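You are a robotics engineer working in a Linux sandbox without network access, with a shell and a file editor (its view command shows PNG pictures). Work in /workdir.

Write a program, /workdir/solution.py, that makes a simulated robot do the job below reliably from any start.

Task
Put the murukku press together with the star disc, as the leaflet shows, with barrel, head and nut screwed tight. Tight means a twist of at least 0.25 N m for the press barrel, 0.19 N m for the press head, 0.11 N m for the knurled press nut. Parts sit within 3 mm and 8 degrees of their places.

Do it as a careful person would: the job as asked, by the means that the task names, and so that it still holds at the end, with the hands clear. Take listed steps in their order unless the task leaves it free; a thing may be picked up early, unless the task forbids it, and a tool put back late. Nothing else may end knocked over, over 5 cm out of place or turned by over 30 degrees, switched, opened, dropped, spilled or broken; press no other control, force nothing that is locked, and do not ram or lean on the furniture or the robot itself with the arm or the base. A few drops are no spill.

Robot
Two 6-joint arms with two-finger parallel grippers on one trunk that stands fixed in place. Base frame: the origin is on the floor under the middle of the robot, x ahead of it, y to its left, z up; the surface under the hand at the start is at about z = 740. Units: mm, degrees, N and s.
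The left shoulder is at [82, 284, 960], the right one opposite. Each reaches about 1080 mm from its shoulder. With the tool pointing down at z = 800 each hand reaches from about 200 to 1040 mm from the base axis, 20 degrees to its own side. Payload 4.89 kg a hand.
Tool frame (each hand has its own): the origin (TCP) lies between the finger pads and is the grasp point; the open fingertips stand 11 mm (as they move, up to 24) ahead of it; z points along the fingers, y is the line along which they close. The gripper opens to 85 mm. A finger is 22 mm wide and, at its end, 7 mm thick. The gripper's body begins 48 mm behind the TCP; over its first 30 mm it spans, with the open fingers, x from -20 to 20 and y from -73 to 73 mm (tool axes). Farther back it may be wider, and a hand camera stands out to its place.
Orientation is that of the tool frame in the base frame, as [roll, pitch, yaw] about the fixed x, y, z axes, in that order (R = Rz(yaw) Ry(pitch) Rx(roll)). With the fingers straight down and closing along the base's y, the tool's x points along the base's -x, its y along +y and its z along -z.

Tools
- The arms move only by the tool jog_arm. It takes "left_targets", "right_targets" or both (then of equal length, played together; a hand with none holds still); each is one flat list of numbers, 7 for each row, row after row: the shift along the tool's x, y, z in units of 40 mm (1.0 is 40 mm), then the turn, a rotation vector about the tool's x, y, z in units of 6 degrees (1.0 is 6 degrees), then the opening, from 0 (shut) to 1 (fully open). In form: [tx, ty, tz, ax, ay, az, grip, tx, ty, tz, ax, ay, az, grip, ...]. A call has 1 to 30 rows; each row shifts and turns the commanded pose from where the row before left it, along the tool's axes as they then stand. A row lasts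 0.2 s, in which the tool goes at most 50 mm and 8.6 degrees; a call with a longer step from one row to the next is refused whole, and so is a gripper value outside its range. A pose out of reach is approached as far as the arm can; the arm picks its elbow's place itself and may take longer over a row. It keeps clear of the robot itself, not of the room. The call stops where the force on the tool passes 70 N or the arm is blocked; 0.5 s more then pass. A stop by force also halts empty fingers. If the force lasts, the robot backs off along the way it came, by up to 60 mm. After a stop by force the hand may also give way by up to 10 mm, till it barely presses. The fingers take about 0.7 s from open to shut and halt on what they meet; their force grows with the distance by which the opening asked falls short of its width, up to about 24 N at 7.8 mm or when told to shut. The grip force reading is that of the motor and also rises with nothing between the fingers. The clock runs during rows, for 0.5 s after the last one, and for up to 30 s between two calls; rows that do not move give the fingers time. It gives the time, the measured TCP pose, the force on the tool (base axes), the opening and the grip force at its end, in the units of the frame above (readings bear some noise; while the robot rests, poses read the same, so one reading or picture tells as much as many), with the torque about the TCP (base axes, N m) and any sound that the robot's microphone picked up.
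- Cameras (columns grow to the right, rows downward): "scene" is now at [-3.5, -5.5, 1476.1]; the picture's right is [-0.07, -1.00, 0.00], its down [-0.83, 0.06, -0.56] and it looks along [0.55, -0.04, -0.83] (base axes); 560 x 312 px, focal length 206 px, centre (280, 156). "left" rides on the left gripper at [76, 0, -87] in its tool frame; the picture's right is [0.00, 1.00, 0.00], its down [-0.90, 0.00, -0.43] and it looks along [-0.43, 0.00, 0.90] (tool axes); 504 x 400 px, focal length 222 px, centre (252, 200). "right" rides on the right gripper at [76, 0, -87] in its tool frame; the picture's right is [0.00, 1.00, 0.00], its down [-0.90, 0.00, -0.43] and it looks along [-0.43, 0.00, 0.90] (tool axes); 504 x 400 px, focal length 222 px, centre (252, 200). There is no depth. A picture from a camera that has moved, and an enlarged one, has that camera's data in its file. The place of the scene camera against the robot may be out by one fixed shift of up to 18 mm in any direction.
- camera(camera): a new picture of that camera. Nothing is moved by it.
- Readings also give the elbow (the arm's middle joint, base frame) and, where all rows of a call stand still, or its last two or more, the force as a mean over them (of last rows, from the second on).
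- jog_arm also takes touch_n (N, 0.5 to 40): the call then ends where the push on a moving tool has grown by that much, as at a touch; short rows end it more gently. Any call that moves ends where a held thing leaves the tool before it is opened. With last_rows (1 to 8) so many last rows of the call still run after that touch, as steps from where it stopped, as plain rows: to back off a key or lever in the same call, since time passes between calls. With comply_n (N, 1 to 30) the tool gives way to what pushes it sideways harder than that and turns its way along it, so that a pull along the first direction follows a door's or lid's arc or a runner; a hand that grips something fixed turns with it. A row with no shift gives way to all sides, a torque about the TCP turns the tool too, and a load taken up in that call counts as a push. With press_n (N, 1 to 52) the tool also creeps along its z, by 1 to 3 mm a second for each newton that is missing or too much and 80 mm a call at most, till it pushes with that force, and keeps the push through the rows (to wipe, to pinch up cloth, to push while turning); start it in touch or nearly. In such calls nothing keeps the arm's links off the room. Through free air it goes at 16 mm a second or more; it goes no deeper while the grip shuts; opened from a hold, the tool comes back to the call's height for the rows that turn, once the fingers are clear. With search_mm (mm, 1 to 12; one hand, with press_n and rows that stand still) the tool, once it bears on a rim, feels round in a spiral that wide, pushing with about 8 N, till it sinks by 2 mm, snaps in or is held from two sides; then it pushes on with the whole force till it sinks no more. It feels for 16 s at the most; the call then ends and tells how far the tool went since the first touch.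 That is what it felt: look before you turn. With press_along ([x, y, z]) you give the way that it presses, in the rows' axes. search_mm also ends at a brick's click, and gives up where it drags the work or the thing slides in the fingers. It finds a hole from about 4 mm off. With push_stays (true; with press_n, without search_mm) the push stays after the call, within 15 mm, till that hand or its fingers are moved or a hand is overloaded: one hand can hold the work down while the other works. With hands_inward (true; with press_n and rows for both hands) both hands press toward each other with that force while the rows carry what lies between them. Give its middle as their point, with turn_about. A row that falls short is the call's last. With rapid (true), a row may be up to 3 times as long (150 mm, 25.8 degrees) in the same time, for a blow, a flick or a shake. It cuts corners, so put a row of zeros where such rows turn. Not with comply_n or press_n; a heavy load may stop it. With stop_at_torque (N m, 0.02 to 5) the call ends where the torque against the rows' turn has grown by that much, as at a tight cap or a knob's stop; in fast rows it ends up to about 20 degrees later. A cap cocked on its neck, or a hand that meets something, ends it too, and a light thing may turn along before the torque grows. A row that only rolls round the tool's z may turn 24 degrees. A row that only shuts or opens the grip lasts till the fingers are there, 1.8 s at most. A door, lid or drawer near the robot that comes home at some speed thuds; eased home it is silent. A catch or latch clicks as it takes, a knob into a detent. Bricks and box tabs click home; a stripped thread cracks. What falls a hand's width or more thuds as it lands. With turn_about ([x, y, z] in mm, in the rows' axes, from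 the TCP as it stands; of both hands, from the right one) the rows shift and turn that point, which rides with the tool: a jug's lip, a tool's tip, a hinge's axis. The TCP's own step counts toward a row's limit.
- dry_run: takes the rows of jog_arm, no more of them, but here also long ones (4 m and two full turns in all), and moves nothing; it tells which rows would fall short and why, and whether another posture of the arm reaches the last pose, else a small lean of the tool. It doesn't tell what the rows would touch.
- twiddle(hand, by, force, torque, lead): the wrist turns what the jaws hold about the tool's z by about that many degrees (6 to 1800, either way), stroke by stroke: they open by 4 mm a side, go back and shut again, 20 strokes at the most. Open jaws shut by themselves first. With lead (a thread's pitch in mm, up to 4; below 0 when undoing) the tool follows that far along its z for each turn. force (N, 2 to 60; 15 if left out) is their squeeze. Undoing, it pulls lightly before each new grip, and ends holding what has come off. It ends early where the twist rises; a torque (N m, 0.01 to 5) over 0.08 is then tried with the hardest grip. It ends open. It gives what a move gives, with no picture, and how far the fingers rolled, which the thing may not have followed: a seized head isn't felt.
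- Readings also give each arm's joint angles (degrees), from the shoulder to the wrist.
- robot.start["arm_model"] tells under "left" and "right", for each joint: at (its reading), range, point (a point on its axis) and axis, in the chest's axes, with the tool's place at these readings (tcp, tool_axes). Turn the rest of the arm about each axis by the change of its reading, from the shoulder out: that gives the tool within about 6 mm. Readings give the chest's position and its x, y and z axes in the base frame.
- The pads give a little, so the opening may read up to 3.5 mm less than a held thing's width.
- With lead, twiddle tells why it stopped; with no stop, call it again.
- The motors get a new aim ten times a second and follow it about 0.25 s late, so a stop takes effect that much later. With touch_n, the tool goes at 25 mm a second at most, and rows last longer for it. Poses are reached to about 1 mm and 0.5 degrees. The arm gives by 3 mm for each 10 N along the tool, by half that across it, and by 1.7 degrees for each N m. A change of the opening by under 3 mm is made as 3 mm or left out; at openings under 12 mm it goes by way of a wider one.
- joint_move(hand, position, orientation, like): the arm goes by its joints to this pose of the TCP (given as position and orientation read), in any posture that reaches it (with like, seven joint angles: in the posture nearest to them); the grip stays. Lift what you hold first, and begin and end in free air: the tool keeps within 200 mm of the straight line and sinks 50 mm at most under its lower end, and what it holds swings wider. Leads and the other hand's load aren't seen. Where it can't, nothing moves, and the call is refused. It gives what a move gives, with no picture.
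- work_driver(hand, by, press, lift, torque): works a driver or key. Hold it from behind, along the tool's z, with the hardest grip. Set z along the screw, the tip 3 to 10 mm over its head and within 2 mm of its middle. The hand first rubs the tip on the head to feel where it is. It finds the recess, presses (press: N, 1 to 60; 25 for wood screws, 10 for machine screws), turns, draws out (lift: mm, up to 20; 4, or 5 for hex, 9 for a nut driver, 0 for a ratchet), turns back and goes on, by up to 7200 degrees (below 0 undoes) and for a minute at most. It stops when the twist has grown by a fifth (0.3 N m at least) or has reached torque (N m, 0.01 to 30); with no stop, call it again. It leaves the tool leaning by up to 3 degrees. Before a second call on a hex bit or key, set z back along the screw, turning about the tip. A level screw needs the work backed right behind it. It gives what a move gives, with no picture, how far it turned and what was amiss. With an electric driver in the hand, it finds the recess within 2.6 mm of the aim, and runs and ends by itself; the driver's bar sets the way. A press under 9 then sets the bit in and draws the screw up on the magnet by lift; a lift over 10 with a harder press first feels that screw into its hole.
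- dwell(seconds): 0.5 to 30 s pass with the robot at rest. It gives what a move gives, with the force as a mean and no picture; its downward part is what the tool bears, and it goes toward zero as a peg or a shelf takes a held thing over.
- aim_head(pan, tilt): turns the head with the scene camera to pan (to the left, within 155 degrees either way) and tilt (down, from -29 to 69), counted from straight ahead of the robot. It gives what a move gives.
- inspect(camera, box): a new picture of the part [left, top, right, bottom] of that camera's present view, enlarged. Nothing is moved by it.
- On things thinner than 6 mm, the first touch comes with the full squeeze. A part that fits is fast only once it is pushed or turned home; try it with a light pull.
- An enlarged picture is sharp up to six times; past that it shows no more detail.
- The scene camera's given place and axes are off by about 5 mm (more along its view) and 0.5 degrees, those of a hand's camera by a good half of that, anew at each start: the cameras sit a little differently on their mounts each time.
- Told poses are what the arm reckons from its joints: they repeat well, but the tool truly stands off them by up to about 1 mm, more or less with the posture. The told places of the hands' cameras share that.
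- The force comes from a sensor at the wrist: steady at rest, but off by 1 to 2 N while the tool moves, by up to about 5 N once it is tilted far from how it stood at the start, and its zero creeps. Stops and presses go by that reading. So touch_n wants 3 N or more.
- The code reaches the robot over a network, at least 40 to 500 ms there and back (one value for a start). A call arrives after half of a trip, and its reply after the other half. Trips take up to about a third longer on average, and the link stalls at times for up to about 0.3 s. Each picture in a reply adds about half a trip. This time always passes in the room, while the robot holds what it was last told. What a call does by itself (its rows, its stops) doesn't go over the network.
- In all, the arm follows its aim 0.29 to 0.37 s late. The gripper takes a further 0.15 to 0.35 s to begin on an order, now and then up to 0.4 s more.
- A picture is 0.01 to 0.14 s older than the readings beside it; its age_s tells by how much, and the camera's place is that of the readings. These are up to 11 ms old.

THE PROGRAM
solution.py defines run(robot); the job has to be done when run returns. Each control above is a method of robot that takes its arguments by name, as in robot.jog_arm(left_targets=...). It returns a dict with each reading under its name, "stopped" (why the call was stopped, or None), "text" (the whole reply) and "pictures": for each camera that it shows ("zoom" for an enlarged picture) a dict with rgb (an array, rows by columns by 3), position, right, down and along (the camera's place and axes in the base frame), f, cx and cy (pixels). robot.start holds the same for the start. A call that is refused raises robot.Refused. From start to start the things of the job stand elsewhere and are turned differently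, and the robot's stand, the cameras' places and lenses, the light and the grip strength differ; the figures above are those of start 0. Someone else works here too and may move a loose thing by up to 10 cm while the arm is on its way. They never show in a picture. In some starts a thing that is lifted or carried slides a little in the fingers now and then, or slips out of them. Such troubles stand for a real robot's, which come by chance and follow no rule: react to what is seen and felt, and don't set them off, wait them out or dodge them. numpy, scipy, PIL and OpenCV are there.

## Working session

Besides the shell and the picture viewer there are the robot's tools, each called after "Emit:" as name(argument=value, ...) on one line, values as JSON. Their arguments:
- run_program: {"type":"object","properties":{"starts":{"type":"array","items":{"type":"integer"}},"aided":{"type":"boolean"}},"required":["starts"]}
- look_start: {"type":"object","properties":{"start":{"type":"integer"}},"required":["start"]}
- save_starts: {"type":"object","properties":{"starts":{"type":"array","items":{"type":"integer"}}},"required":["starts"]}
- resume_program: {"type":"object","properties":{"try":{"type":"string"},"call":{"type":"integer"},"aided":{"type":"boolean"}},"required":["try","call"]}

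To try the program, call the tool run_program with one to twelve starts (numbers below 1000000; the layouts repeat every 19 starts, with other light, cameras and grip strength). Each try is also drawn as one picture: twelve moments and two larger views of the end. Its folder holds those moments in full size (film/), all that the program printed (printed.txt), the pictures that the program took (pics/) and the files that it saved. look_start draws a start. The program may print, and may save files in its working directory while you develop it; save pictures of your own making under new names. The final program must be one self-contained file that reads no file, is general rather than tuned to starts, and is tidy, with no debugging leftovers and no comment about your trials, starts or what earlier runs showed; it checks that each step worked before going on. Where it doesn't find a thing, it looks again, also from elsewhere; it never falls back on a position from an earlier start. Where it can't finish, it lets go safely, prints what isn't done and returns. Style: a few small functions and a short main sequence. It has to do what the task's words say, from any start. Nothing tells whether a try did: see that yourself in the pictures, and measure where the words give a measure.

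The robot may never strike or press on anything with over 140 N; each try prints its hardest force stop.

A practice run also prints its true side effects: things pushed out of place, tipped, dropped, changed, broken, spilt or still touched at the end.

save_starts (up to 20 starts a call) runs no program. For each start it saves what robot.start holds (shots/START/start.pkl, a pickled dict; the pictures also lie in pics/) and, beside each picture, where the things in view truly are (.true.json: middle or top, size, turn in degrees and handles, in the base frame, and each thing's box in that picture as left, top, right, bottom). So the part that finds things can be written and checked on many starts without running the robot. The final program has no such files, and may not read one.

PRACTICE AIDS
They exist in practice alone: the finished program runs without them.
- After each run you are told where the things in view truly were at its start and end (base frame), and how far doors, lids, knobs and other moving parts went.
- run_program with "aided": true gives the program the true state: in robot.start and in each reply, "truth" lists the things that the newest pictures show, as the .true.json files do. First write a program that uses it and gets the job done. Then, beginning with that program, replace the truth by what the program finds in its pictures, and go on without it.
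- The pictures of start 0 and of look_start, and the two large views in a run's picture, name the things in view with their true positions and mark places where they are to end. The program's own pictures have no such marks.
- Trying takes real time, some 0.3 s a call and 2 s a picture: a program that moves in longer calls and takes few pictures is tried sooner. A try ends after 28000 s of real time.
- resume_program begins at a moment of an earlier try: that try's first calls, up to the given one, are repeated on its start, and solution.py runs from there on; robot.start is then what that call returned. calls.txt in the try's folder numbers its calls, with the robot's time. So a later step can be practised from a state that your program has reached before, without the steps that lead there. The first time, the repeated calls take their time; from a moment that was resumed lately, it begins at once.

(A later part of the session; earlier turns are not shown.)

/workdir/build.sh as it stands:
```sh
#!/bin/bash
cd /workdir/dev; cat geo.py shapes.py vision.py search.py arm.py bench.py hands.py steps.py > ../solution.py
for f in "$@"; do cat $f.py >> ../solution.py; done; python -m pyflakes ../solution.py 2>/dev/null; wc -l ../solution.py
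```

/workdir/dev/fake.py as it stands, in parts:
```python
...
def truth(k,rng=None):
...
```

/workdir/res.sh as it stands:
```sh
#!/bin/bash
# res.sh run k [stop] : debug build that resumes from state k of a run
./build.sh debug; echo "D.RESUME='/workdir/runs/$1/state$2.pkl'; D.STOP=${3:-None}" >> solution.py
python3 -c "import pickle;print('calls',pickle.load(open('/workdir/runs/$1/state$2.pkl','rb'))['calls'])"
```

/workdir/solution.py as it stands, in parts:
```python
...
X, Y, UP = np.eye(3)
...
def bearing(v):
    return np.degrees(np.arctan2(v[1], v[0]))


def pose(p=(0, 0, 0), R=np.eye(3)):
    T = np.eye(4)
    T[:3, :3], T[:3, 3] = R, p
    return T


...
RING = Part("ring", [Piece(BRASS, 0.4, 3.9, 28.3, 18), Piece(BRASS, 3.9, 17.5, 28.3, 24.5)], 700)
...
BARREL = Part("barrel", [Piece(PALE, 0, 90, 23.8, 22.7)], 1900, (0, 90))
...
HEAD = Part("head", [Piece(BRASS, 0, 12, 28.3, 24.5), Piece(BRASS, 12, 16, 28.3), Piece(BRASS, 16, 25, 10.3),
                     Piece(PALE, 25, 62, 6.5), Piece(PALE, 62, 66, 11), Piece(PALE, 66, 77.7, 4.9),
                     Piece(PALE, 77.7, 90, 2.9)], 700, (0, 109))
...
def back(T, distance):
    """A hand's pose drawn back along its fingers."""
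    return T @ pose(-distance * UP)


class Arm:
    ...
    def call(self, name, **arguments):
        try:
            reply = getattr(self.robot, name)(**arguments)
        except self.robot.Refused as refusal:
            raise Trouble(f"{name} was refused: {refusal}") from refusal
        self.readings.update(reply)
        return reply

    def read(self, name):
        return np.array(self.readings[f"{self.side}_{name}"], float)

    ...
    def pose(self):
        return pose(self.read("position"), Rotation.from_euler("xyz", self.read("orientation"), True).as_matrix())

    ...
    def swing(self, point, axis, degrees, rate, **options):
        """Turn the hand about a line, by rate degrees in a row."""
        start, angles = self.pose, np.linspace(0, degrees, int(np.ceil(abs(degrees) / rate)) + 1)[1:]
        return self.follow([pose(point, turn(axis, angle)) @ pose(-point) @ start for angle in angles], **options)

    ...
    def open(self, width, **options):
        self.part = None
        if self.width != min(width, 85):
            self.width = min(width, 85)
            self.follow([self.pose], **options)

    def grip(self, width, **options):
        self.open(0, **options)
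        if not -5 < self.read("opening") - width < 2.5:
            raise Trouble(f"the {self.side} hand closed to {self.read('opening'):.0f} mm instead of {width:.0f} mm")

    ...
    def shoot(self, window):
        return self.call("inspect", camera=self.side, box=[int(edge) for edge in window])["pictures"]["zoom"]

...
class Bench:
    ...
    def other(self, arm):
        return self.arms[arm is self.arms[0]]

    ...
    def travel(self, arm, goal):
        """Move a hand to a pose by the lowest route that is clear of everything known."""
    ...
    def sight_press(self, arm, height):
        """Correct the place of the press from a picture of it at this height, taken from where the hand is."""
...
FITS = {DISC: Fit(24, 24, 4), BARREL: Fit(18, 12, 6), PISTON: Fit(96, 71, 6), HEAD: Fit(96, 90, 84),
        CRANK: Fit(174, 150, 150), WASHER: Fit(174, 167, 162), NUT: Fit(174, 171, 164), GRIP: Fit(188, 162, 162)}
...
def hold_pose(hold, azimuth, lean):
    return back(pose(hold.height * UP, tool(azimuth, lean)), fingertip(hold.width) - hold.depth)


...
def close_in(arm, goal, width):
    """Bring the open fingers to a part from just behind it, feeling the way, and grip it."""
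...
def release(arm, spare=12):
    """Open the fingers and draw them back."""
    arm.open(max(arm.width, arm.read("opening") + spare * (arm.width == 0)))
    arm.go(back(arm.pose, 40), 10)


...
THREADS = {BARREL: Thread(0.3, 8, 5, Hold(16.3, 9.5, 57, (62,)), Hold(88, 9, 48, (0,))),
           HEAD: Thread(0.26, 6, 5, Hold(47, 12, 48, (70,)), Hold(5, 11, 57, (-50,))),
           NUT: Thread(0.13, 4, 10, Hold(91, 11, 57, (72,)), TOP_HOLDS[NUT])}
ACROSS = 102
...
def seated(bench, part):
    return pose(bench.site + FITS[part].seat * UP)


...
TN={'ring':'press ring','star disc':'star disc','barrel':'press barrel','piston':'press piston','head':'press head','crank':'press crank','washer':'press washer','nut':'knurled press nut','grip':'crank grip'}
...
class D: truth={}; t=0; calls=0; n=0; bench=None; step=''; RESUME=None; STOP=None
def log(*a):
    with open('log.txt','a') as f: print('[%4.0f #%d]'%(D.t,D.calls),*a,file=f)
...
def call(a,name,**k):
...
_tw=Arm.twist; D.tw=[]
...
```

```bash
cd /workdir && for s in 21 22 24 26; do echo == $s; grep "twists\|STEP\|!!!\|stop_at\|run_in" runs/038_start$s/log.txt | grep -v "jog" | cut -c1-200; done
```

```text
== 21
[   0 #0] STEP 0 set_ring ring cpu 0
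[ 110 #81] STEP 1 fit_part star disc cpu 63
[ 148 #124] STEP 2 fit_part barrel cpu 67
[ 230 #203] STEP 3 screw barrel cpu 85
[ 230 #203]   run_in right barrel
[ 337 #244]      twists 0.00 0.00 0.00 0.00
[ 341 #247]      twists 0.31 0.32
[ 357 #262] STEP 4 fit_part piston cpu 87
[ 367 #272] !!! fit_part (piston): the left hand has no room
[ 377 #280] !!! fit_part (piston): the press is nowhere to be seen
[ 390 #296] !!! fit_part (piston): the left hand has no room
[ 409 #314] !!! fit_part (piston): the left hand has no room
[ 428 #333] !!! fit_part (piston): the left hand has no room
[ 428 #333] STEP 99 withdraw ring cpu 95
[ 433 #335] !!! Not done: fit_part (piston), fit_part (head), screw (head), fit_part (crank), fit_part (washer), fit_part (nut), screw (nut), fit_part (grip)
== 22
[   0 #0] STEP 0 set_ring ring cpu 0
[ 117 #83] !!! set_ring (ring): the ring is not where it was put
[ 197 #146] STEP 1 fit_part star disc cpu 53
[ 237 #189] STEP 2 fit_part barrel cpu 56
[ 415 #351] STEP 3 screw barrel cpu 72
[ 415 #351]   run_in right barrel
[ 469 #377]      twists 0.00 0.00 0.00 0.00
[ 496 #401]      twists 0.04 0.03 0.05 0.06 0.06 0.05 0.04 0.05 0.06 0.06 0.05 0.05 0.06 0.05 0.05 0.07 0.04 0.06 0.07 0.07 0.07 0.06 0.05
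[ 531 #429]      twists 0.05 0.05 0.06 0.07 0.04 0.05 0.05 0.05 0.04 0.03 0.04 0.03 0.06 0.06 0.04 0.05 0.06 0.03 0.05 0.06 0.04 0.04 0.04
[ 566 #457]      twists 0.04 0.04 0.07 0.04 0.04 0.05 0.04 0.04 0.06 0.05 0.05 0.06 0.04 0.06 0.04 0.05 0.06 0.05 0.05 0.05 0.07 0.05 0.05
[ 601 #485]      twists 0.05 0.06 0.05 0.04 0.05 0.06 0.04 0.05 0.05 0.06 0.05 0.04 0.05 0.04 0.04 0.06 0.06 0.06 0.06 0.05 0.04 0.04 0.04
[ 603 #486] !!! screw (barrel): the barrel does not come tight
[ 619 #498]   run_in right barrel
[ 687 #529]      twists -0.00 -0.00 -0.00 -0.00
[ 714 #553]      twists 0.04 0.04 0.03 0.02 0.03 0.02 0.05 0.05 0.03 0.02 0.05 0.01 0.06 0.01 0.05 0.04 0.05 0.01 -0.00 0.04 0.03 0.05 0.03
[ 749 #581]      twists 0.04 0.02 0.02 0.03 0.05 0.05 0.05 0.04 0.01 0.01 0.03 0.04 0.02 0.04 0.05 0.04 0.02 0.04 0.05 0.03 0.03 0.04 0.02
[ 784 #609]      twists 0.03 0.01 0.03 0.02 0.02 0.04 0.03 0.06 0.02 0.02 0.05 0.04 0.04 0.05 0.03 0.03 0.06 0.07 0.06 0.04 0.04 0.05 0.04
[ 818 #637]      twists 0.01 0.04 0.05 0.04 0.06 0.05 0.04 0.02 0.03 0.02 0.05 0.06 0.04 0.02 0.03 0.04 0.05 0.02 0.04 0.02 0.02 0.05 0.05
[ 820 #638] !!! screw (barrel): the barrel does not come tight
[ 838 #651]   run_in right barrel
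[ 893 #676]      twists -0.01 -0.01 -0.01 -0.01
[ 900 #682]      twists 0.28 0.18 0.16 0.32 0.39
[ 917 #697] STEP 4 fit_part piston cpu 77
[ 961 #740] STEP 5 fit_part head cpu 80
[1037 #811] STEP 6 screw head cpu 90
[1037 #811]   run_in right head
[1143 #851]      twists -0.03 -0.03 -0.03 -0.03
[1148 #855]      twists 0.16 0.23 0.24
[1167 #870] STEP 7 fit_part crank cpu 92
[1216 #912] STEP 8 fit_part washer cpu 96
[1254 #956] STEP 9 fit_part nut cpu 99
[1292 #999] STEP 10 screw nut cpu 102
[1308 #1006]   run_in right nut
[1446 #1054]      twists 0.00 0.00 0.00 0.00
[1450 #1058]      twists 0.13 0.16 0.16
[1468 #1074] STEP 11 fit_part grip cpu 105
[1505 #1103] !!! fit_part (grip): the grip slipped out of the fingers
[1616 #1216] STEP 99 withdraw ring cpu 116
[1627 #1222] !!! Done.
== 24
[   0 #0] STEP 0 set_ring ring cpu 0
[  59 #43] !!! set_ring (ring): the ring has been moved
[ 129 #107] STEP 1 fit_part star disc cpu 58
[ 166 #148] STEP 2 fit_part barrel cpu 61
[ 260 #234] STEP 3 screw barrel cpu 77
[ 260 #234]   run_in right barrel
[ 368 #275]      twists -0.00 -0.00 -0.00 -0.00
[ 373 #279]      twists 0.28 0.38 0.46
[ 389 #293] STEP 4 fit_part piston cpu 79
[ 430 #336] STEP 5 fit_part head cpu 82
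[ 506 #407] STEP 6 screw head cpu 93
[ 506 #407]   run_in right head
[ 615 #447]      twists -0.27 -0.27 -0.27 -0.27
[ 619 #450]      twists 0.03 0.06
[ 636 #464] STEP 7 fit_part crank cpu 95
[ 680 #505] STEP 8 fit_part washer cpu 99
[ 718 #549] STEP 9 fit_part nut cpu 101
[ 756 #592] STEP 10 screw nut cpu 105
[ 773 #599]   run_in right nut
[ 906 #645]      twists 0.03 0.03 0.03 0.03
[ 914 #652]      twists 0.12 0.13 0.16 0.11 0.17 0.18
[ 930 #667] STEP 11 fit_part grip cpu 107
[1012 #746] STEP 99 withdraw ring cpu 114
[1023 #752] !!! Done.
== 26
[   0 #0] STEP 0 set_ring ring cpu 0
[ 128 #83] STEP 1 fit_part star disc cpu 53
[ 174 #126] STEP 2 fit_part barrel cpu 56
[ 376 #294] STEP 3 screw barrel cpu 72
[ 376 #294]   run_in right barrel
[ 460 #325]      twists -0.01 -0.01 -0.01 -0.01
[ 490 #349]      twists 0.05 0.03 0.07 0.06 0.04 0.04 0.02 0.03 0.06 0.05 0.07 0.05 0.05 0.07 0.05 0.05 0.05 0.06 0.03 0.03 0.04 0.04 0.03
[ 528 #377]      twists 0.06 0.04 0.05 0.03 0.04 0.06 0.06 0.05 0.03 0.05 0.04 0.04 0.05 0.04 0.06 0.03 0.05 0.04 0.04 0.05 0.05 0.03 0.05
[ 568 #405]      twists 0.05 0.03 0.01 0.02 0.03 0.03 0.05 0.03 0.03 0.02 0.03 0.03 0.02 0.03 0.04 0.06 0.04 0.04 0.04 0.04 0.04 0.02 0.03
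[ 606 #433]      twists 0.03 0.05 0.03 0.04 0.05 0.04 0.04 0.06 0.05 0.04 0.04 0.07 0.07 0.03 0.04 0.06 0.04 0.06 0.06 0.04 0.07 0.04 0.05
[ 608 #434] !!! screw (barrel): the barrel does not come tight
[ 627 #447]   run_in right barrel
[ 689 #473]      twists -0.02 -0.02 -0.02 -0.02
[ 698 #480]      twists 0.27 0.28 0.23 0.18 0.31 0.41
[ 717 #495] STEP 4 fit_part piston cpu 76
[ 767 #538] STEP 5 fit_part head cpu 80
[ 854 #609] STEP 6 screw head cpu 90
[ 854 #609]   run_in right head
[ 951 #644]      twists -0.19 -0.19 -0.19 -0.19
[ 983 #668]      twists -0.13 -0.22 -0.13 -0.20 -0.18 -0.20 -0.16 -0.20 -0.16 -0.20 -0.21 -0.23 -0.24 -0.24 -0.25 -0.22 -0.20 -0.26 -0.22 -0.27 -0.26 -0.25 -0.28
[1023 #696]      twists -0.15 -0.17 -0.17 -0.13 -0.20 -0.16 -0.16 -0.15 -0.20 -0.20 -0.24 -0.19 -0.25 -0.25 -0.21 -0.22 -0.19 -0.30 -0.22 -0.24 -0.32 -0.27 -0.30
[1062 #724]      twists -0.11 -0.15 -0.20 -0.20 -0.16 -0.14 -0.17 -0.19 -0.21 -0.20 -0.18 -0.26 -0.23 -0.24 -0.25 -0.23 -0.23 -0.28 -0.31 -0.28 -0.24 -0.25 -0.25
[1102 #752]      twists -0.12 -0.16 -0.17 -0.16 -0.16 -0.18 -0.16 -0.19 -0.14 -0.20 -0.18 -0.24 -0.23 -0.19 -0.22 -0.24 -0.22 -0.22 -0.26 -0.29 -0.26 -0.22 -0.22
[1104 #753] !!! screw (head): the head does not come tight
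[1124 #766]   run_in right head
[1183 #791]      twists -0.19 -0.19 -0.19 -0.19
[1195 #800]      twists 0.03 0.00 -0.05 0.04 0.10 0.07 0.13 0.12
[1215 #815] STEP 7 fit_part crank cpu 94
[1266 #856] STEP 8 fit_part washer cpu 98
[1310 #900] STEP 9 fit_part nut cpu 101
[1354 #943] STEP 10 screw nut cpu 104
[1372 #950]   run_in right nut
[1511 #998]      twists -0.04 -0.04 -0.04 -0.04
[1519 #1004]      twists 0.05 0.03 0.07 0.10 0.12
[1538 #1020] STEP 11 fit_part grip cpu 107
[1602 #1071] STEP 99 withdraw ring cpu 111
[1614 #1077] !!! Done.
```

```bash
cd /workdir && sed -n '/STEP 4/,/nowhere/p' runs/038_start21/log.txt | cut -c1-200; for s in 0 21 22 24 26; do echo == $s; grep "roll\|  run_in" runs/038_start$s/log.txt | awk '{ if ($0 ~ /run_in/) printf "\n%s: ", $NF; else { match($0,/Tz [-0-9.]+/); t=substr($0,RSTART+3,RLENGTH-3); match($0,/q7 [-0-9]+/); q=substr($0,RSTART+3,RLENGTH-3); match($0,/ [0-9.]+ ?\] F/); z=substr($0,RSTART,RLENGTH-3); printf "(%s q%s z%s%s) ", t,q,z,($0~/STOP/?" STOP":"") } }'; echo; done; grep -h -i "thud\|sound\|crack\|click" runs/038_*/log.txt | cut -c1-250 | head
```

```text
[ 357 #262] STEP 4 fit_part piston cpu 87
[ 361 #264]   pick left piston
[ 367 #272]    update he:4 sp:589,202 sp:592,381 pi:1 cr:6 nu:4 gr:6 wa:2 le:966,185
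[ 367 #272]    search38 look piston 0.58 [832.9 174.  761.4] est-true [ 0.9 -1.   0.4] tilt 22.0/20
[ 367 #272] !!! fit_part (piston): the left hand has no room
[ 377 #280]    search39 find_press press 0.00 
[ 377 #280] !!! fit_part (piston): the press is nowhere to be seen
== 0

barrel: (0.05 q166 z 831. ) (0.05 q165 z 829.9) (0.02 q-152 z 832.5 STOP) 
== 21

barrel: (0.04 q165 z 831.5) (0.04 q165 z 830.9) (0.04 q165 z 831.4) (-0.02 q-64 z 831.7 STOP) 
== 22

barrel: (0.00 q9 z 832.3 STOP) 
barrel: (0.03 q165 z 831. ) (-0.03 q-107 z 833.2 STOP) 
barrel: (0.00 q31 z 831.8 STOP) 
head: (0.04 q165 z 902.9) (0.06 q165 z 902.6) (0.02 q165 z 902.5) (-0.06 q-27 z 903.7 STOP) 
nut: (0.01 q165 z 931.1) (0.02 q165 z 931.6) (0.03 q165 z 931.1) (0.03 q165 z 931.2) (0.01 q166 z 931.3) (0.02 q165 z 931.4) (-0.08 q122 z 931.3 STOP) 
== 24

barrel: (0.05 q165 z 831. ) (0.05 q165 z 831.6) (0.05 q165 z 830.4) (0.00 q-64 z 832.2 STOP) 
head: (0.04 q165 z 901.5) (0.03 q165 z 902.5) (0.05 q165 z 901.8) (-0.06 q-82 z 903.3 STOP) 
nut: (0.04 q165 z 931.7) (0.04 q166 z 931.3) (0.04 q165 z 932.1) (0.05 q165 z 931.3) (0.05 q165 z 930.5) (0.04 q165 z 931.5) (-0.03 q120 z 930.9 STOP) 
== 26

barrel: (0.05 q165 z 830.9) (-0.03 q132 z 831.8 STOP) 
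barrel: (0.00 q120 z 831.6 STOP) 
head: (0.04 q165 z 902.6) (0.04 q165 z 902.1) (-0.05 q60 z 902.7 STOP) 
head: (-0.05 q47 z 901.7 STOP) 
nut: (0.01 q165 z 931.7) (0.01 q165 z 931.7) (0.02 q165 z 931.2) (-0.01 q165 z 932. ) (0.01 q165 z 931.8) (0.01 q165 z 931. ) (-0.03 q113 z 931.3 STOP) 
[1505 #1103]      jog r insert [ 465.  -280.3  950.6] F [-0.2 -1.   0.1] Tz 0.01 op 0.0 q7 1 STOP row 11 (right hand): the held thing left the tool; the comm heard: thud
```

```bash
cd /workdir && sed -n '/STEP 11/,$p' runs/038_start22/log.txt | cut -c1-210 | head -50; sed -n '1,/STEP 1 /p' runs/038_start22/log.txt | cut -c1-200 | sed -n '8,24p'
```

```text
[1468 #1074] STEP 11 fit_part grip cpu 105
[1468 #1074]   steady left
[1477 #1078]    fit132 sight_press press sup 0.46 shift [-0.2 -0.5 -0.2] turn 0.0 est-true [ 0.4 -1.1]
[1486 #1081]      grip l [479.3 -64.1 833.7] op 56.2 f 27.0 F [-0.1  0.4 -0.4]
[1486 #1081]   pick right grip
[1489 #1089]    update sp:345,93 sp:343,274 gr:2 le:705,151
[1489 #1089]    search133 look grip 0.48 [ 436.3 -480.4  753.9] est-true [ 0.3 -0.4 -0.1] tilt 0.7/0
[1489 #1093]    choose [ 436.3 -480.4  777.8] az 180 lean 0
[1494 #1096]    fit134 pick grip sup 0.45 shift [-0.1 -0.1  0.2] turn 0.2 est-true [ 0.2 -0.5  0.1] tilt 0.2/0
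[1494 #1096]    fit135 pick grip sup 0.42 shift [-0.  -0.1  0.1] turn 0.1 est-true [ 0.2 -0.6  0.2] tilt 0.2/0
[1500 #1099]      grip r [ 436.1 -480.9  778.4] op 17.1 f 26.5 F [-0.2 -0.5  1. ]
[1502 #1100]   insert right grip
[1502 #1102]    choose [ 489.3 -120.2  940.5] az -180 lean 0
[1505 #1103]      jog r insert [ 465.  -280.3  950.6] F [-0.2 -1.   0.1] Tz 0.01 op 0.0 q7 1 STOP row 11 (right hand): the held thing left the tool; the comm heard: thud
[1505 #1103] !!! fit_part (grip): the grip slipped out of the fingers
[1506 #1104]      let go l [479.3 -64.  833.6] op 72.6
[1519 #1115]    search136 find_press press 0.19 [478.7 -71.  825.7] 
[1519 #1115]   steady left
[1529 #1120]    fit137 sight_press press sup 0.45 shift [-0.8 -0.3 -0.2] turn 0.0 est-true [-0.1 -0.3]
[1538 #1123]      grip l [480.2 -63.3 834. ] op 56.2 f 27.0 F [ 2.1 -1.4  2.1]
[1538 #1123]   pick right grip
[1542 #1131]    update sp:345,93 sp:343,274 gr:1 le:705,151
[1545 #1139]    update sp:345,93 sp:343,274 gr:2 le:705,151
[1545 #1139]    search138 look grip 0.67 [ 459.3 -313.1  763.3] est-true [ 0.3 -1.1  1.3] tilt 0.6/0
[1545 #1143]    choose [ 459.3 -313.1  787.2] az 180 lean 0
[1550 #1146]    fit139 pick grip sup 0.57 shift [ 0.   0.  -0.1] turn 0.5 est-true [ 0.3 -1.   1.1] tilt 0.5/0
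[1550 #1146]    fit140 pick grip sup 0.54 shift [-0.1  0.1  0. ] turn 0.2 est-true [ 0.2 -1.   1.2] tilt 0.6/0
[1556 #1149]      grip r [ 459.7 -313.6  786.8] op 17.1 f 27.1 F [-0.4 -0.2  0.7]
[1558 #1150]   insert right grip
[1558 #1152]    choose [ 490.1 -120.6  939.9] az 180 lean 1
[1561 #1154]    fit141 sight_part grip sup 0.49 shift [ 0.2 -0.2 -0.2] turn 0.5 est-true [ 0.5 -1.1  1.3] tilt 0.8/0
[1561 #1155]    fit142 sight_press press sup 0.43 shift [ 1.1  0.  -0. ] turn 0.0 est-true [-0.  -0.3]
[1561 #1156]    fit143 sight_crank crank sup 0.44 shift [-0.2 -0.2  0.2] turn 1.3 est-true [ 0.7 -1.7  0.2] tilt 4.2/0
[1563 #1158]    fit144 sight_part grip sup 0.44 shift [ 0.4  0.2 -0.1] turn 0.1 est-true [ 0.9 -0.4  0.9] tilt 0.4/1
[1563 #1159]    fit145 sight_press press sup 0.44 shift [ 0.5  0.5 -0. ] turn 0.0 est-true [0.5 0.2]
[1563 #1160]    fit146 sight_crank crank sup 0.46 shift [ 0.1 -0.3  0.1] turn 0.5 est-true [ 1.3 -1.5  0.3] tilt 4.0/0
[1568 #1163]      jog r insert 3 [ 492.  -120.5  965.3] F [-0.4 -0.9  1.1] Tz 0.00 op 17.1 q7 20 STOP row 6 (right hand): the force on the tool changed by as muc 
[1569 #1165]    fit147 sight_part grip sup 0.44 shift [ 0.2 -0.3 -0. ] turn 0.1 est-true [0.2 0.1 1. ] tilt 0.4/1
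[1569 #1166]    fit148 sight_press press sup 0.43 shift [-0.3 -0.2 -0. ] turn 0.0 est-true [0.2 0. ]
[1569 #1167]    fit149 sight_crank crank sup 0.47 shift [-0.1  0.1  0.1] turn 0.4 est-true [ 0.9 -1.6  0.4] tilt 3.7/0
[1574 #1170]      jog r insert 3 [ 491.3 -120.9  965. ] F [-0.3  0.3  0.3] Tz 0.01 op 17.1 q7 20 STOP row 7 (right hand): the force on the tool changed by as muc 
[1575 #1172]    fit150 sight_part grip sup 0.43 shift [-0.3  0.3 -0.2] turn 0.0 est-true [-0.  -0.2  1.3] tilt 0.4/1
[1575 #1173]    fit151 sight_press press sup 0.44 shift [-0.2  0.  -0. ] turn 0.0 est-true [ 0.1 -0. ]
[1575 #1174]    fit152 sight_crank crank sup 0.49 shift [-0.1  0.1  0.1] turn 0.4 est-true [ 0.7 -1.5  0.6] tilt 3.5/0
[1580 #1177]      jog r insert 3 [ 492.2 -120.1  965.9] F [-1.1 -0.1  0.8] Tz 0.00 op 17.1 q7 20 STOP row 7 (right hand): the force on the tool changed by as muc 
[1581 #1179]    fit153 sight_part grip sup 0.44 shift [-0.1  0.  -0.1] turn 0.1 est-true [1.  0.  0.9] tilt 0.2/0
[1581 #1180]    fit154 sight_press press sup 0.44 shift [ 0.1  0.1 -0. ] turn 0.0 est-true [0.2 0.1]
[1581 #1181]    fit155 sight_crank crank sup 0.49 shift [-0.1  0.1  0.1] turn 0.4 est-true [ 0.8 -1.3  0.6] tilt 3.1/0
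[1585 #1184]      jog r insert 3 [ 491.7 -120.8  964.7] F [-1.   0.6  0.5] Tz 0.00 op 17.1 q7 20 STOP row 7 (right hand): the force on the tool changed by as muc 
[1586 #1186]    fit156 sight_part grip sup 0.43 shift [ 0.1 -0.  -0.1] turn 0.1 est-true [ 0.5 -0.   0.7] tilt 0.3/0
[  54 #40]    choose [477.5 -88.3 766.2] az 180 lean 0
[  59 #43]    fit3 pick ring sup 0.57 shift [ 0.   0.1 -0.2] turn 0.8 est-true [-1.5  3.8  0.4] tilt 0.6/0
[  59 #43]    fit4 pick ring sup 0.56 shift [-0.   0.1 -0.1] turn 0.1 est-true [-1.5  4.   0.3] tilt 0.6/0
[  66 #46]    MOVED press ring [479.0, -92.0, 749.0] -> [480.0, -88.0, 749.0] tilt 0
[  66 #46]      grip l [477.9 -87.5 766.2] op 56.2 f 27.1 F [-0.3  0.3 -1.2]
[  67 #51]    choose [473.1 -63.4 765.4] az -180 lean 1
[  67 #51]   set_down left
[  74 #54]      jog l set_down 3 [474.  -63.1 766.5] F [-0.6  0.2  0.1] Tz 0.02 op 55.9 q7 38 STOP row 12 (left hand): the force on the tool changed by as muc 
[  75 #55]      let go l [474.1 -63.1 766.5] op 67.6
[  77 #56]   calibrate_hand left
[  93 #69]    search5 calibrate_hand ring 0.67 [473.8 -60.2 748.9] est-true [-2.2  2.8 -0.1] tilt 0.7/0
[  93 #69]    calib6 [-1.5 -4.3  1. ] [-0.47, -0.1, 0.09] [0.6, 0.64, 0.68, 0.63, 0.62, 0.65] est-true [-0.3 -0.2 -0. ] tilt 0.0/0
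[  93 #69]   calibrate_hand right
[ 117 #83]    search7 calibrate_hand ring 0.00 
[ 117 #83] !!! set_ring (ring): the ring is not where it was put
[ 127 #91]    search8 find_press press 0.66 [393.6 -34.6 750.3] 
[ 127 #91]   pick left ring
```

```bash
cd /workdir && cat > dev/x2.py <<'EOF'
def tighten(bench, arm, part):
    thread = THREADS[part]; other = bench.other(arm)
    hold, azimuth = thread.hold, ACROSS * arm.sign + 20
    arm.open(hold.width + 16)
    bench.travel(arm, back(seated(bench, part) @ hold_pose(hold, azimuth, hold.leans[0]), 40))
    bench.sight_press(arm, min(FITS[part].seat + hold.height, 110))
    def T(tag, n=1):
        r=[]
        for _ in range(n):
            if n>1: arm.call('dwell', seconds=0.5)
            r.append([_tw(arm,bench.site), _tw(other,bench.site)])
        arm.shoot([200,150,300,250])
        log(tag, 'tw %.2f %.2f'%tuple(np.mean(r,0)), 'sd %.3f %.3f'%tuple(np.std(r,0)), 'F', arm.read('contact_force'), other.read('contact_force'), 'yaw', [D.truth[TN[p.name]]['yaw'] for p in (RING,BARREL,HEAD)])
    T('zero',6)
    close_in(arm, seated(bench, part) @ hold_pose(hold, azimuth, hold.leans[0]), hold.width)
    T('gripped',6)
    for i in range(14):
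        arm.swing(bench.site, -UP, 2, 1); T('+',3)
    arm.open(hold.width + 16); T('open',6)
    arm.grip(57); T('gripped',6)
    for i in range(14):
        arm.swing(bench.site, UP, 2, 1); T('-',3)
    arm.open(hold.width + 16); T('open',6)
    release(arm)
EOF
./res.sh 038_start24 6 6; cat dev/x2.py >> solution.py
```

```text
1313 ../solution.py
calls 407
```

Emit:
resume_program(try="038_start24", call=407, aided=true)

```text
start 24: the program ran to its end; ended at 799 s after 234 calls; force stops 0; side effects: none; picture: runs/039_start24/film.png
truly, at the start (base frame, mm): press ring middle [566.0, -28.0, 749.0], turned -78.0 degrees; star disc middle [477.0, 287.0, 758.0], turned 92.0 degrees; press piston middle [620.0, 226.0, 763.0], turned 92.0 degrees; press crank middle [568.0, -276.0, 767.0], turned -38.0 degrees; press washer middle [569.0, 240.0, 757.0], turned 92.0 degrees; crank grip middle [698.0, -296.0, 762.0], turned 166.0 degrees; press barrel middle [641.0, 296.0, 772.0], turned -77.0 degrees; press head middle [674.0, 373.0, 765.0], turned -65.0 degrees; knurled press nut middle [489.0, -333.0, 757.0], turned 35.0 degrees; sieve disc middle [480.0, 197.0, 758.0], turned 92.0 degrees; press disc board middle [562.0, 290.0, 748.0], turned -88.0 degrees; press crank board middle [574.0, -288.0, 744.0], turned -98.0 degrees; ribbon disc middle [474.0, 377.0, 758.0], turned 92.0 degrees; murukku press leaflet middle [854.0, 223.0, 873.0], turned -86.0 degrees; towel middle [848.0, -164.0, 763.0], its own corners [[907.0, -182.0, 741.0], [878.0, -259.0, 741.0], [878.0, -248.0, 750.0], [882.0, -48.0, 741.0]], 23% lying open
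truly, at the end (base frame, mm): press ring middle [604.0, 37.0, 749.0], turned -127.0 degrees; star disc middle [604.0, 37.0, 745.0], turned 41.0 degrees; press piston middle [604.0, 37.0, 761.0], turned 58.0 degrees; press crank middle [568.0, -276.0, 767.0], turned -38.0 degrees; press washer middle [569.0, 240.0, 757.0], turned 92.0 degrees; crank grip middle [698.0, -296.0, 762.0], turned 166.0 degrees; press barrel middle [604.0, 37.0, 791.0], turned 25.0 degrees; press head middle [604.0, 37.0, 869.0], turned 157.0 degrees; knurled press nut middle [489.0, -333.0, 757.0], turned 35.0 degrees; ribbon disc middle [474.0, 377.0, 758.0], turned 92.0 degrees; press crank board middle [574.0, -288.0, 744.0], turned -98.0 degrees; press disc board middle [562.0, 290.0, 748.0], turned -88.0 degrees; sieve disc middle [480.0, 197.0, 758.0], turned 92.0 degrees; murukku press leaflet middle [854.0, 223.0, 873.0], turned -86.0 degrees; towel middle [848.0, -164.0, 763.0], its own corners [[907.0, -182.0, 741.0], [878.0, -259.0, 741.0], [878.0, -248.0, 750.0], [882.0, -48.0, 741.0]], 23% lying open
Not done: fit_part (crank), fit_part (washer), fit_part (nut), screw (nut), fit_part (grip)
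```

```bash
cd /workdir; grep "tw \|heard\|!!!" runs/039_start24/log.txt | cut -c1-170
```

```text
[ 612 #451] zero tw -0.23 -0.26 sd 0.020 0.028 F [-1.3 -1.7 -1.3] [1.3 0.3 1.8] yaw [-126.0, 26.0, 157.0]
[ 626 #461] gripped tw -0.19 -0.20 sd 0.026 0.037 F [-1.7 -1.4 -0.9] [1.5 0.2 1.5] yaw [-126.0, 26.0, 156.0]
[ 631 #466] + tw -0.08 -0.31 sd 0.013 0.036 F [-0.8 -1.5 -1.3] [1.1 0.1 1.4] yaw [-126.0, 26.0, 155.0]
[ 635 #471] + tw -0.08 -0.33 sd 0.021 0.082 F [-0.4 -1.7 -1. ] [ 0.6 -0.1  1.6] yaw [-126.0, 25.0, 153.0]
[ 640 #476] + tw -0.01 -0.34 sd 0.016 0.062 F [-0.8 -1.8 -1. ] [0.8 0.6 1.5] yaw [-126.0, 25.0, 151.0]
[ 644 #481] + tw 0.08 -0.46 sd 0.019 0.021 F [ 0.3 -1.3 -1. ] [-0.3  0.8  2.6] yaw [-126.0, 25.0, 149.0]
[ 648 #486] + tw 0.06 -0.40 sd 0.010 0.040 F [ 0.  -1.7 -1.2] [-0.8  1.1  2.6] yaw [-126.0, 25.0, 147.0]
[ 653 #491] + tw 0.09 -0.46 sd 0.026 0.066 F [-0.2 -2.2 -0.3] [0.8 0.3 1.4] yaw [-126.0, 25.0, 145.0]
[ 658 #496] + tw 0.14 -0.54 sd 0.012 0.004 F [ 0.8 -1.4 -1.1] [-0.7  1.   3. ] yaw [-126.0, 25.0, 143.0]
[ 662 #501] + tw 0.20 -0.48 sd 0.013 0.024 F [ 0.1 -2.  -1.1] [0.2 0.5 1.2] yaw [-126.0, 25.0, 141.0]
[ 666 #506] + tw 0.21 -0.46 sd 0.030 0.020 F [ 0.4 -1.5 -0.9] [0.3 0.3 1.8] yaw [-127.0, 25.0, 139.0]
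[ 671 #511] + tw 0.29 -0.54 sd 0.060 0.104 F [ 1.1 -1.6 -1. ] [ 0.4 -0.2  1.1] yaw [-127.0, 25.0, 137.0]
[ 676 #516] + tw 0.31 -0.59 sd 0.056 0.033 F [ 0.9 -2.  -1. ] [-0.9  1.6  3. ] yaw [-127.0, 25.0, 135.0]
[ 680 #521] + tw 0.32 -0.54 sd 0.018 0.039 F [ 0.9 -2.  -0.7] [0.3 0.7 1.3] yaw [-127.0, 24.0, 133.0]
[ 685 #526] + tw 0.33 -0.55 sd 0.010 0.008 F [ 1.7 -1.6 -0.3] [-0.8  1.2  2.7] yaw [-127.0, 24.0, 131.0]
[ 689 #531] + tw 0.33 -0.53 sd 0.031 0.033 F [ 1.7 -1.4 -0.7] [-1.2  1.1  2.4] yaw [-127.0, 24.0, 129.0]
[ 697 #539] open tw 0.02 -0.21 sd 0.011 0.023 F [-0.4 -1.3 -0.9] [1.5 0.1 1.5] yaw [-127.0, 25.0, 130.0]
[ 706 #547] gripped tw 0.02 -0.19 sd 0.026 0.034 F [-0.5 -2.9 -0.3] [0.7 2.  1.8] yaw [-127.0, 25.0, 130.0]
[ 710 #552] - tw -0.27 0.07 sd 0.034 0.023 F [-1.  -0.6 -0.8] [ 2.3 -0.3  1.2] yaw [-126.0, 25.0, 131.0]
[ 715 #557] - tw -0.25 0.04 sd 0.049 0.059 F [ 1.5 -1.1 -0.7] [-0.1  0.2  1.2] yaw [-126.0, 25.0, 133.0]
[ 719 #562] - tw -0.28 0.08 sd 0.023 0.030 F [-1.6 -1.8 -0.8] [1.8 0.3 1.2] yaw [-126.0, 25.0, 135.0]
[ 724 #567] - tw -0.25 0.03 sd 0.111 0.143 F [-1.3 -1.5 -1.1] [0.3 1.  2.3] yaw [-127.0, 25.0, 137.0]
[ 728 #572] - tw -0.29 0.06 sd 0.045 0.048 F [-1.4 -1.2 -0.9] [0.9 0.4 1.6] yaw [-127.0, 25.0, 139.0]
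[ 733 #577] - tw -0.29 0.04 sd 0.023 0.072 F [ 0.1 -1.7 -0.7] [1.1 0.5 1.1] yaw [-127.0, 25.0, 141.0]
[ 737 #582] - tw -0.29 0.03 sd 0.008 0.088 F [-1.2 -1.1 -0.8] [1.4 0.4 1.2] yaw [-127.0, 25.0, 143.0]
[ 742 #587] - tw -0.30 -0.05 sd 0.042 0.063 F [-1.9 -1.2 -0.7] [2.  0.9 1. ] yaw [-127.0, 25.0, 145.0]
[ 746 #592] - tw -0.24 -0.10 sd 0.055 0.083 F [-2.6 -1.5 -1.1] [3.2 0.3 1.1] yaw [-127.0, 25.0, 147.0]
[ 751 #597] - tw -0.24 -0.04 sd 0.008 0.012 F [-2.4 -1.8 -0.8] [2.9 1.  1.3] yaw [-127.0, 25.0, 149.0]
[ 755 #602] - tw -0.23 -0.13 sd 0.016 0.061 F [-2.  -1.5 -1.2] [1.9 0.7 1.2] yaw [-127.0, 25.0, 151.0]
[ 760 #607] - tw -0.22 -0.08 sd 0.014 0.030 F [-2.4 -1.7 -1.2] [2.1 1.  1.1] yaw [-127.0, 25.0, 153.0]
[ 764 #612] - tw -0.20 -0.16 sd 0.023 0.033 F [-2.4 -1.7 -1. ] [1.9 1.3 1.2] yaw [-127.0, 25.0, 155.0]
[ 769 #617] - tw -0.21 -0.16 sd 0.005 0.026 F [-1.9 -1.5 -1.1] [2.  0.6 1.2] yaw [-127.0, 25.0, 157.0]
[ 777 #625] open tw -0.16 -0.19 sd 0.011 0.018 F [-1.3 -1.  -1. ] [1.8 0.9 1.2] yaw [-127.0, 25.0, 157.0]
[ 799 #641] !!! Not done: fit_part (crank), fit_part (washer), fit_part (nut), screw (nut), fit_part (grip)
```

```bash
cd /workdir
cat > dev/x2.py <<'EOF'
def tighten(bench, arm, part):
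    thread = THREADS[part]; other = bench.other(arm)
    hold, azimuth = thread.hold, ACROSS * arm.sign + 20
    arm.open(hold.width + 16)
    bench.travel(arm, back(seated(bench, part) @ hold_pose(hold, azimuth, hold.leans[0]), 40))
    bench.sight_press(arm, min(FITS[part].seat + hold.height, 110))
    def T(tag, n=1):
        r=[]
        for i in range(n):
            if i: arm.call('dwell', seconds=0.5)
            r.append([_tw(arm,bench.site), _tw(other,bench.site)])
        arm.shoot([200,150,300,250])
        log(tag, 'tw %.2f %.2f'%tuple(np.mean(r,0)), 'yaw', [D.truth[TN[p.name]]['yaw'] for p in (RING,BARREL,HEAD)], D.truth[TN['head']]['centre'])
    T('zero',4)
    for k in range(3):
        close_in(arm, seated(bench, part) @ hold_pose(hold, azimuth, hold.leans[0]), hold.width)
        for i in range(11):
            arm.swing(bench.site, -UP, 4, 1); T('+',1)
        arm.open(hold.width + 16); T('open',4)
        arm.swing(bench.site, UP, (azimuth - bearing(arm.pose[:3, 0]) + 180) % 360 - 180, 8)
    release(arm)
EOF
./res.sh 038_start24 6 6; cat dev/x2.py >> solution.py
```

```text
1313 ../solution.py
calls 407
```

Emit:
resume_program(try="038_start24", call=407, aided=true)

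```text
start 24: the program ran to its end; ended at 726 s after 150 calls; force stops 0; side effects: none; picture: runs/040_start24/film.png
truly, at the start (base frame, mm): press ring middle [566.0, -28.0, 749.0], turned -78.0 degrees; star disc middle [477.0, 287.0, 758.0], turned 92.0 degrees; press piston middle [620.0, 226.0, 763.0], turned 92.0 degrees; press crank middle [568.0, -276.0, 767.0], turned -38.0 degrees; press washer middle [569.0, 240.0, 757.0], turned 92.0 degrees; crank grip middle [698.0, -296.0, 762.0], turned 166.0 degrees; press barrel middle [641.0, 296.0, 772.0], turned -77.0 degrees; press head middle [674.0, 373.0, 765.0], turned -65.0 degrees; knurled press nut middle [489.0, -333.0, 757.0], turned 35.0 degrees; sieve disc middle [480.0, 197.0, 758.0], turned 92.0 degrees; press disc board middle [562.0, 290.0, 748.0], turned -88.0 degrees; press crank board middle [574.0, -288.0, 744.0], turned -98.0 degrees; ribbon disc middle [474.0, 377.0, 758.0], turned 92.0 degrees; murukku press leaflet middle [854.0, 223.0, 873.0], turned -86.0 degrees; towel middle [848.0, -164.0, 763.0], its own corners [[907.0, -182.0, 741.0], [878.0, -259.0, 741.0], [878.0, -248.0, 750.0], [882.0, -48.0, 741.0]], 23% lying open
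truly, at the end (base frame, mm): press ring middle [603.0, 33.0, 749.0], turned -162.0 degrees; press crank middle [568.0, -276.0, 767.0], turned -38.0 degrees; crank grip middle [698.0, -296.0, 762.0], turned 166.0 degrees; press barrel middle [603.0, 33.0, 791.0], turned -11.0 degrees; press head middle [603.0, 33.0, 869.0], turned 93.0 degrees; knurled press nut middle [489.0, -333.0, 757.0], turned 35.0 degrees; ribbon disc middle [474.0, 377.0, 758.0], turned 92.0 degrees; press crank board middle [574.0, -288.0, 744.0], turned -98.0 degrees; press disc board middle [562.0, 290.0, 748.0], turned -88.0 degrees; sieve disc middle [480.0, 197.0, 758.0], turned 92.0 degrees; murukku press leaflet middle [854.0, 223.0, 873.0], turned -86.0 degrees; towel middle [848.0, -164.0, 763.0], its own corners [[907.0, -182.0, 741.0], [878.0, -259.0, 741.0], [878.0, -248.0, 750.0], [882.0, -48.0, 741.0]], 23% lying open
Not done: fit_part (crank), fit_part (washer), fit_part (nut), screw (nut), fit_part (grip)
```

```bash
cd /workdir; grep "tw \|heard\|!!!" runs/040_start24/log.txt | cut -c1-170
```

```text
[ 609 #448] zero tw -0.23 -0.21 yaw [-102.0, 49.0, 175.0] [604.0, 39.0, 869.0]
[ 618 #453] + tw 0.04 -0.43 yaw [-102.0, 49.0, 171.0] [604.0, 39.0, 869.0]
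[ 620 #455] + tw 0.11 -0.40 yaw [-103.0, 49.0, 167.0] [604.0, 39.0, 869.0]
[ 621 #457] + tw 0.22 -0.55 yaw [-103.0, 49.0, 163.0] [604.0, 39.0, 869.0]
[ 623 #459] + tw 0.26 -0.52 yaw [-103.0, 49.0, 160.0] [604.0, 39.0, 869.0]
[ 625 #461] + tw 0.35 -0.59 yaw [-103.0, 49.0, 156.0] [603.0, 39.0, 869.0]
[ 626 #463] + tw 0.47 -0.66 yaw [-103.0, 48.0, 152.0] [603.0, 39.0, 869.0]
[ 628 #465] + tw 0.54 -0.71 yaw [-106.0, 45.0, 149.0] [603.0, 39.0, 869.0]
[ 630 #467] + tw 0.75 -0.86 yaw [-109.0, 43.0, 147.0] [603.0, 39.0, 869.0]
[ 631 #469] + tw 0.91 -0.99 yaw [-112.0, 40.0, 144.0] [602.0, 38.0, 869.0]
[ 633 #471] + tw 0.83 -0.89 yaw [-115.0, 36.0, 140.0] [602.0, 38.0, 869.0]
[ 635 #473] + tw 0.83 -0.89 yaw [-119.0, 32.0, 136.0] [602.0, 38.0, 869.0]
[ 640 #478] open tw 0.08 -0.20 yaw [-118.0, 33.0, 138.0] [604.0, 37.0, 869.0]
[ 649 #484] + tw 0.18 -0.50 yaw [-122.0, 30.0, 134.0] [603.0, 37.0, 869.0]
[ 650 #486] + tw 0.35 -0.77 yaw [-126.0, 26.0, 130.0] [603.0, 38.0, 869.0]
[ 652 #488] + tw 0.44 -0.78 yaw [-129.0, 22.0, 126.0] [603.0, 38.0, 869.0]
[ 654 #490] + tw 0.51 -0.81 yaw [-132.0, 20.0, 124.0] [603.0, 37.0, 869.0]
[ 656 #492] + tw 0.53 -0.89 yaw [-132.0, 19.0, 124.0] [602.0, 37.0, 869.0]
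[ 657 #494] + tw 0.56 -0.82 yaw [-132.0, 19.0, 124.0] [603.0, 37.0, 869.0]
[ 659 #496] + tw 0.64 -0.94 yaw [-132.0, 19.0, 123.0] [602.0, 37.0, 869.0]
[ 660 #498] + tw 0.71 -0.87 yaw [-133.0, 19.0, 123.0] [602.0, 37.0, 870.0]
[ 662 #500] + tw 0.82 -0.89 yaw [-133.0, 18.0, 123.0] [601.0, 37.0, 870.0]
[ 664 #502] + tw 0.60 -0.67 yaw [-136.0, 15.0, 119.0] [601.0, 36.0, 870.0]
[ 665 #504] + tw 0.62 -0.74 yaw [-140.0, 12.0, 116.0] [601.0, 36.0, 870.0]
[ 671 #509] open tw 0.09 -0.25 yaw [-139.0, 12.0, 117.0] [603.0, 35.0, 869.0]
[ 680 #515] + tw 0.34 -0.66 yaw [-143.0, 9.0, 113.0] [603.0, 36.0, 869.0]
[ 682 #517] + tw 0.33 -0.70 yaw [-146.0, 5.0, 110.0] [603.0, 36.0, 869.0]
[ 683 #519] + tw 0.34 -0.58 yaw [-150.0, 1.0, 106.0] [603.0, 36.0, 869.0]
[ 685 #521] + tw 0.52 -0.78 yaw [-154.0, -2.0, 102.0] [603.0, 36.0, 869.0]
[ 687 #523] + tw 0.66 -0.88 yaw [-155.0, -3.0, 101.0] [602.0, 35.0, 869.0]
[ 688 #525] + tw 0.45 -0.70 yaw [-155.0, -3.0, 101.0] [602.0, 36.0, 869.0]
[ 690 #527] + tw 0.58 -0.87 yaw [-155.0, -3.0, 101.0] [602.0, 36.0, 869.0]
[ 692 #529] + tw 0.76 -0.99 yaw [-156.0, -5.0, 100.0] [601.0, 36.0, 869.0]
[ 693 #531] + tw 0.81 -0.98 yaw [-157.0, -6.0, 99.0] [601.0, 35.0, 870.0]
[ 695 #533] + tw 0.88 -1.00 yaw [-159.0, -7.0, 97.0] [601.0, 34.0, 870.0]
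[ 697 #535] + tw 0.65 -0.74 yaw [-163.0, -12.0, 92.0] [600.0, 34.0, 870.0]
[ 702 #540] open tw 0.12 -0.25 yaw [-162.0, -11.0, 93.0] [603.0, 34.0, 869.0]
[ 726 #557] !!! Not done: fit_part (crank), fit_part (washer), fit_part (nut), screw (nut), fit_part (grip)
```

```bash
cd /workdir
for s in 0 21 22 24 26; do echo == $s; awk '/  insert/{f=1; printf "\n"} /sight_part/{ if(f){ sub(/.*sight_part /,""); printf "%s", $0; f=0} } /jog . insert/{printf " X"} /height/{printf " h=%s", $NF}' runs/038_start$s/log.txt | cut -c1-150; echo; done
```

```text
== 0

star disc sup 0.54 shift [ 0.1  0.1 -0.5] turn 1.6 est-true [0.1 0.5 0.2] tilt 1.3/1 X h=23.7
barrel sup 0.58 shift [-0.4  0.2  0.3] turn 0.6 est-true [-0.2  0.5  0.6] tilt 0.4/1 X h=12.4

== 21

star disc sup 0.56 shift [ 0.6  0.1 -0.3] turn 1.1 est-true [ 0.8 -0.6  2. ] tilt 1.1/1 X h=23.6
barrel sup 0.56 shift [-0.2  0.6  0.1] turn 0.4 est-true [ 1.4 -0.1  0.8] tilt 0.2/0 X h=12.5

== 22

star disc sup 0.55 shift [ 0.6 -0.3 -0.4] turn 0.9 est-true [ 0.2 -0.2  1.1] tilt 0.8/0 X h=24.4
barrel sup 0.56 shift [-0.  -0.2 -0.7] turn 0.1 est-true [ 0.3 -0.3  1. ] tilt 0.3/180 h=6.6
barrel sup 0.56 shift [-0.6  0.1  0.2] turn 0.1 est-true [0.4 0.2 0.9] tilt 0.3/0 X h=12.7
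piston sup 0.53 shift [ 0.5  0.  -0. ] turn 0.6 est-true [ 0.7  0.5 -0.2] tilt 1.0/1 h=70.9
head sup 0.49 shift [ 0.4 -0.4 -0.5] turn 0.9 est-true [ 1.6 -0.5 -0.8] tilt 1.0/0 X h=89.2
crank sup 0.61 shift [-0.2 -0.3  0.3] turn 0.6 est-true [-0.1 -0.1  1.6] tilt 0.3/0 X h=152.7
washer sup 0.60 shift [ 0.1 -0.2  0.1] turn 0.3 est-true [0.4 0.1 0.9] tilt 0.7/1 X h=168.2
nut sup 0.29 shift [ 0.6 -0.1 -0.1] turn 0.1 est-true [ 0.6 -0.4  0.9] tilt 0.3/0 X h=172.0
 X
grip sup 0.49 shift [ 0.2 -0.2 -0.2] turn 0.5 est-true [ 0.5 -1.1  1.3] tilt 0.8/0 X X X X X X X h=162.6

== 24

star disc sup 0.54 shift [ 0.3 -0.2 -0.3] turn 1.3 est-true [0.4 0.7 0.2] tilt 1.1/1 X h=24.1
barrel sup 0.58 shift [-0.1 -0.  -0.6] turn 0.3 est-true [-0.3 -0.2  0.4] tilt 0.2/0 X X h=12.6
piston sup 0.51 shift [ 0.7  0.3 -0.4] turn 0.3 est-true [0.6 0.8 0.2] tilt 0.5/1 h=70.1
head sup 0.48 shift [ 0.8  0.2 -0.7] turn 0.4 est-true [-0.   0.5 -0.3] tilt 0.6/0 X h=89.4
crank sup 0.61 shift [-0.2  0.3  0.1] turn 0.4 est-true [-0.5 -0.4  0.7] tilt 0.1/1 X h=151.6
washer sup 0.63 shift [-0.7 -0.1 -0. ] turn 0.8 est-true [-0.3 -0.1  1.7] tilt 1.0/1 X h=168.2
nut sup 0.34 shift [ 0.1  0.  -0.1] turn 0.3 est-true [ 0.5  0.2 -0.4] tilt 0.2/0 X h=171.4
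grip sup 0.46 shift [ 0.3  0.  -0.1] turn 0.3 est-true [-0.3 -0.2  0.5] tilt 0.4/0 X X X X X h=161.7

== 26

star disc sup 0.55 shift [-0.1  0.  -0.2] turn 1.2 est-true [-0.5  0.1  0.6] tilt 1.4/2 X h=24.1
barrel sup 0.52 shift [ 0.3 -0.2 -0.2] turn 0.1 est-true [0.  0.3 0. ] tilt 0.3/179 X h=6.1
barrel sup 0.52 shift [-0.   0.  -0.2] turn 0.1 est-true [0.3 0.  0.9] tilt 0.3/0 X h=12.2
piston sup 0.52 shift [ 0.3 -0.1 -0.4] turn 2.2 est-true [ 0.7  0.6 -0.5] tilt 2.3/1 h=70.5
head sup 0.49 shift [ 1.2 -0.2 -0.4] turn 0.2 est-true [ 1.7 -0.1 -1.8] tilt 0.4/0 X h=89.1
crank sup 0.55 shift [0.1 0.4 0.3] turn 0.5 est-true [1.1 0.  1.9] tilt 0.1/2 X h=152.2
washer sup 0.61 shift [0.  0.1 0.1] turn 0.6 est-true [0.2 0.5 1.2] tilt 0.6/0 X h=168.0
nut sup 0.30 shift [ 0.  -0.3 -0.2] turn 0.5 est-true [ 0.6  0.3 -0.2] tilt 0.4/0 X h=171.1
grip sup 0.39 shift [ 0.6 -0.1 -0.3] turn 0.4 est-true [ 0.3 -0.4  0.8] tilt 0.6/0 X h=163.2
```

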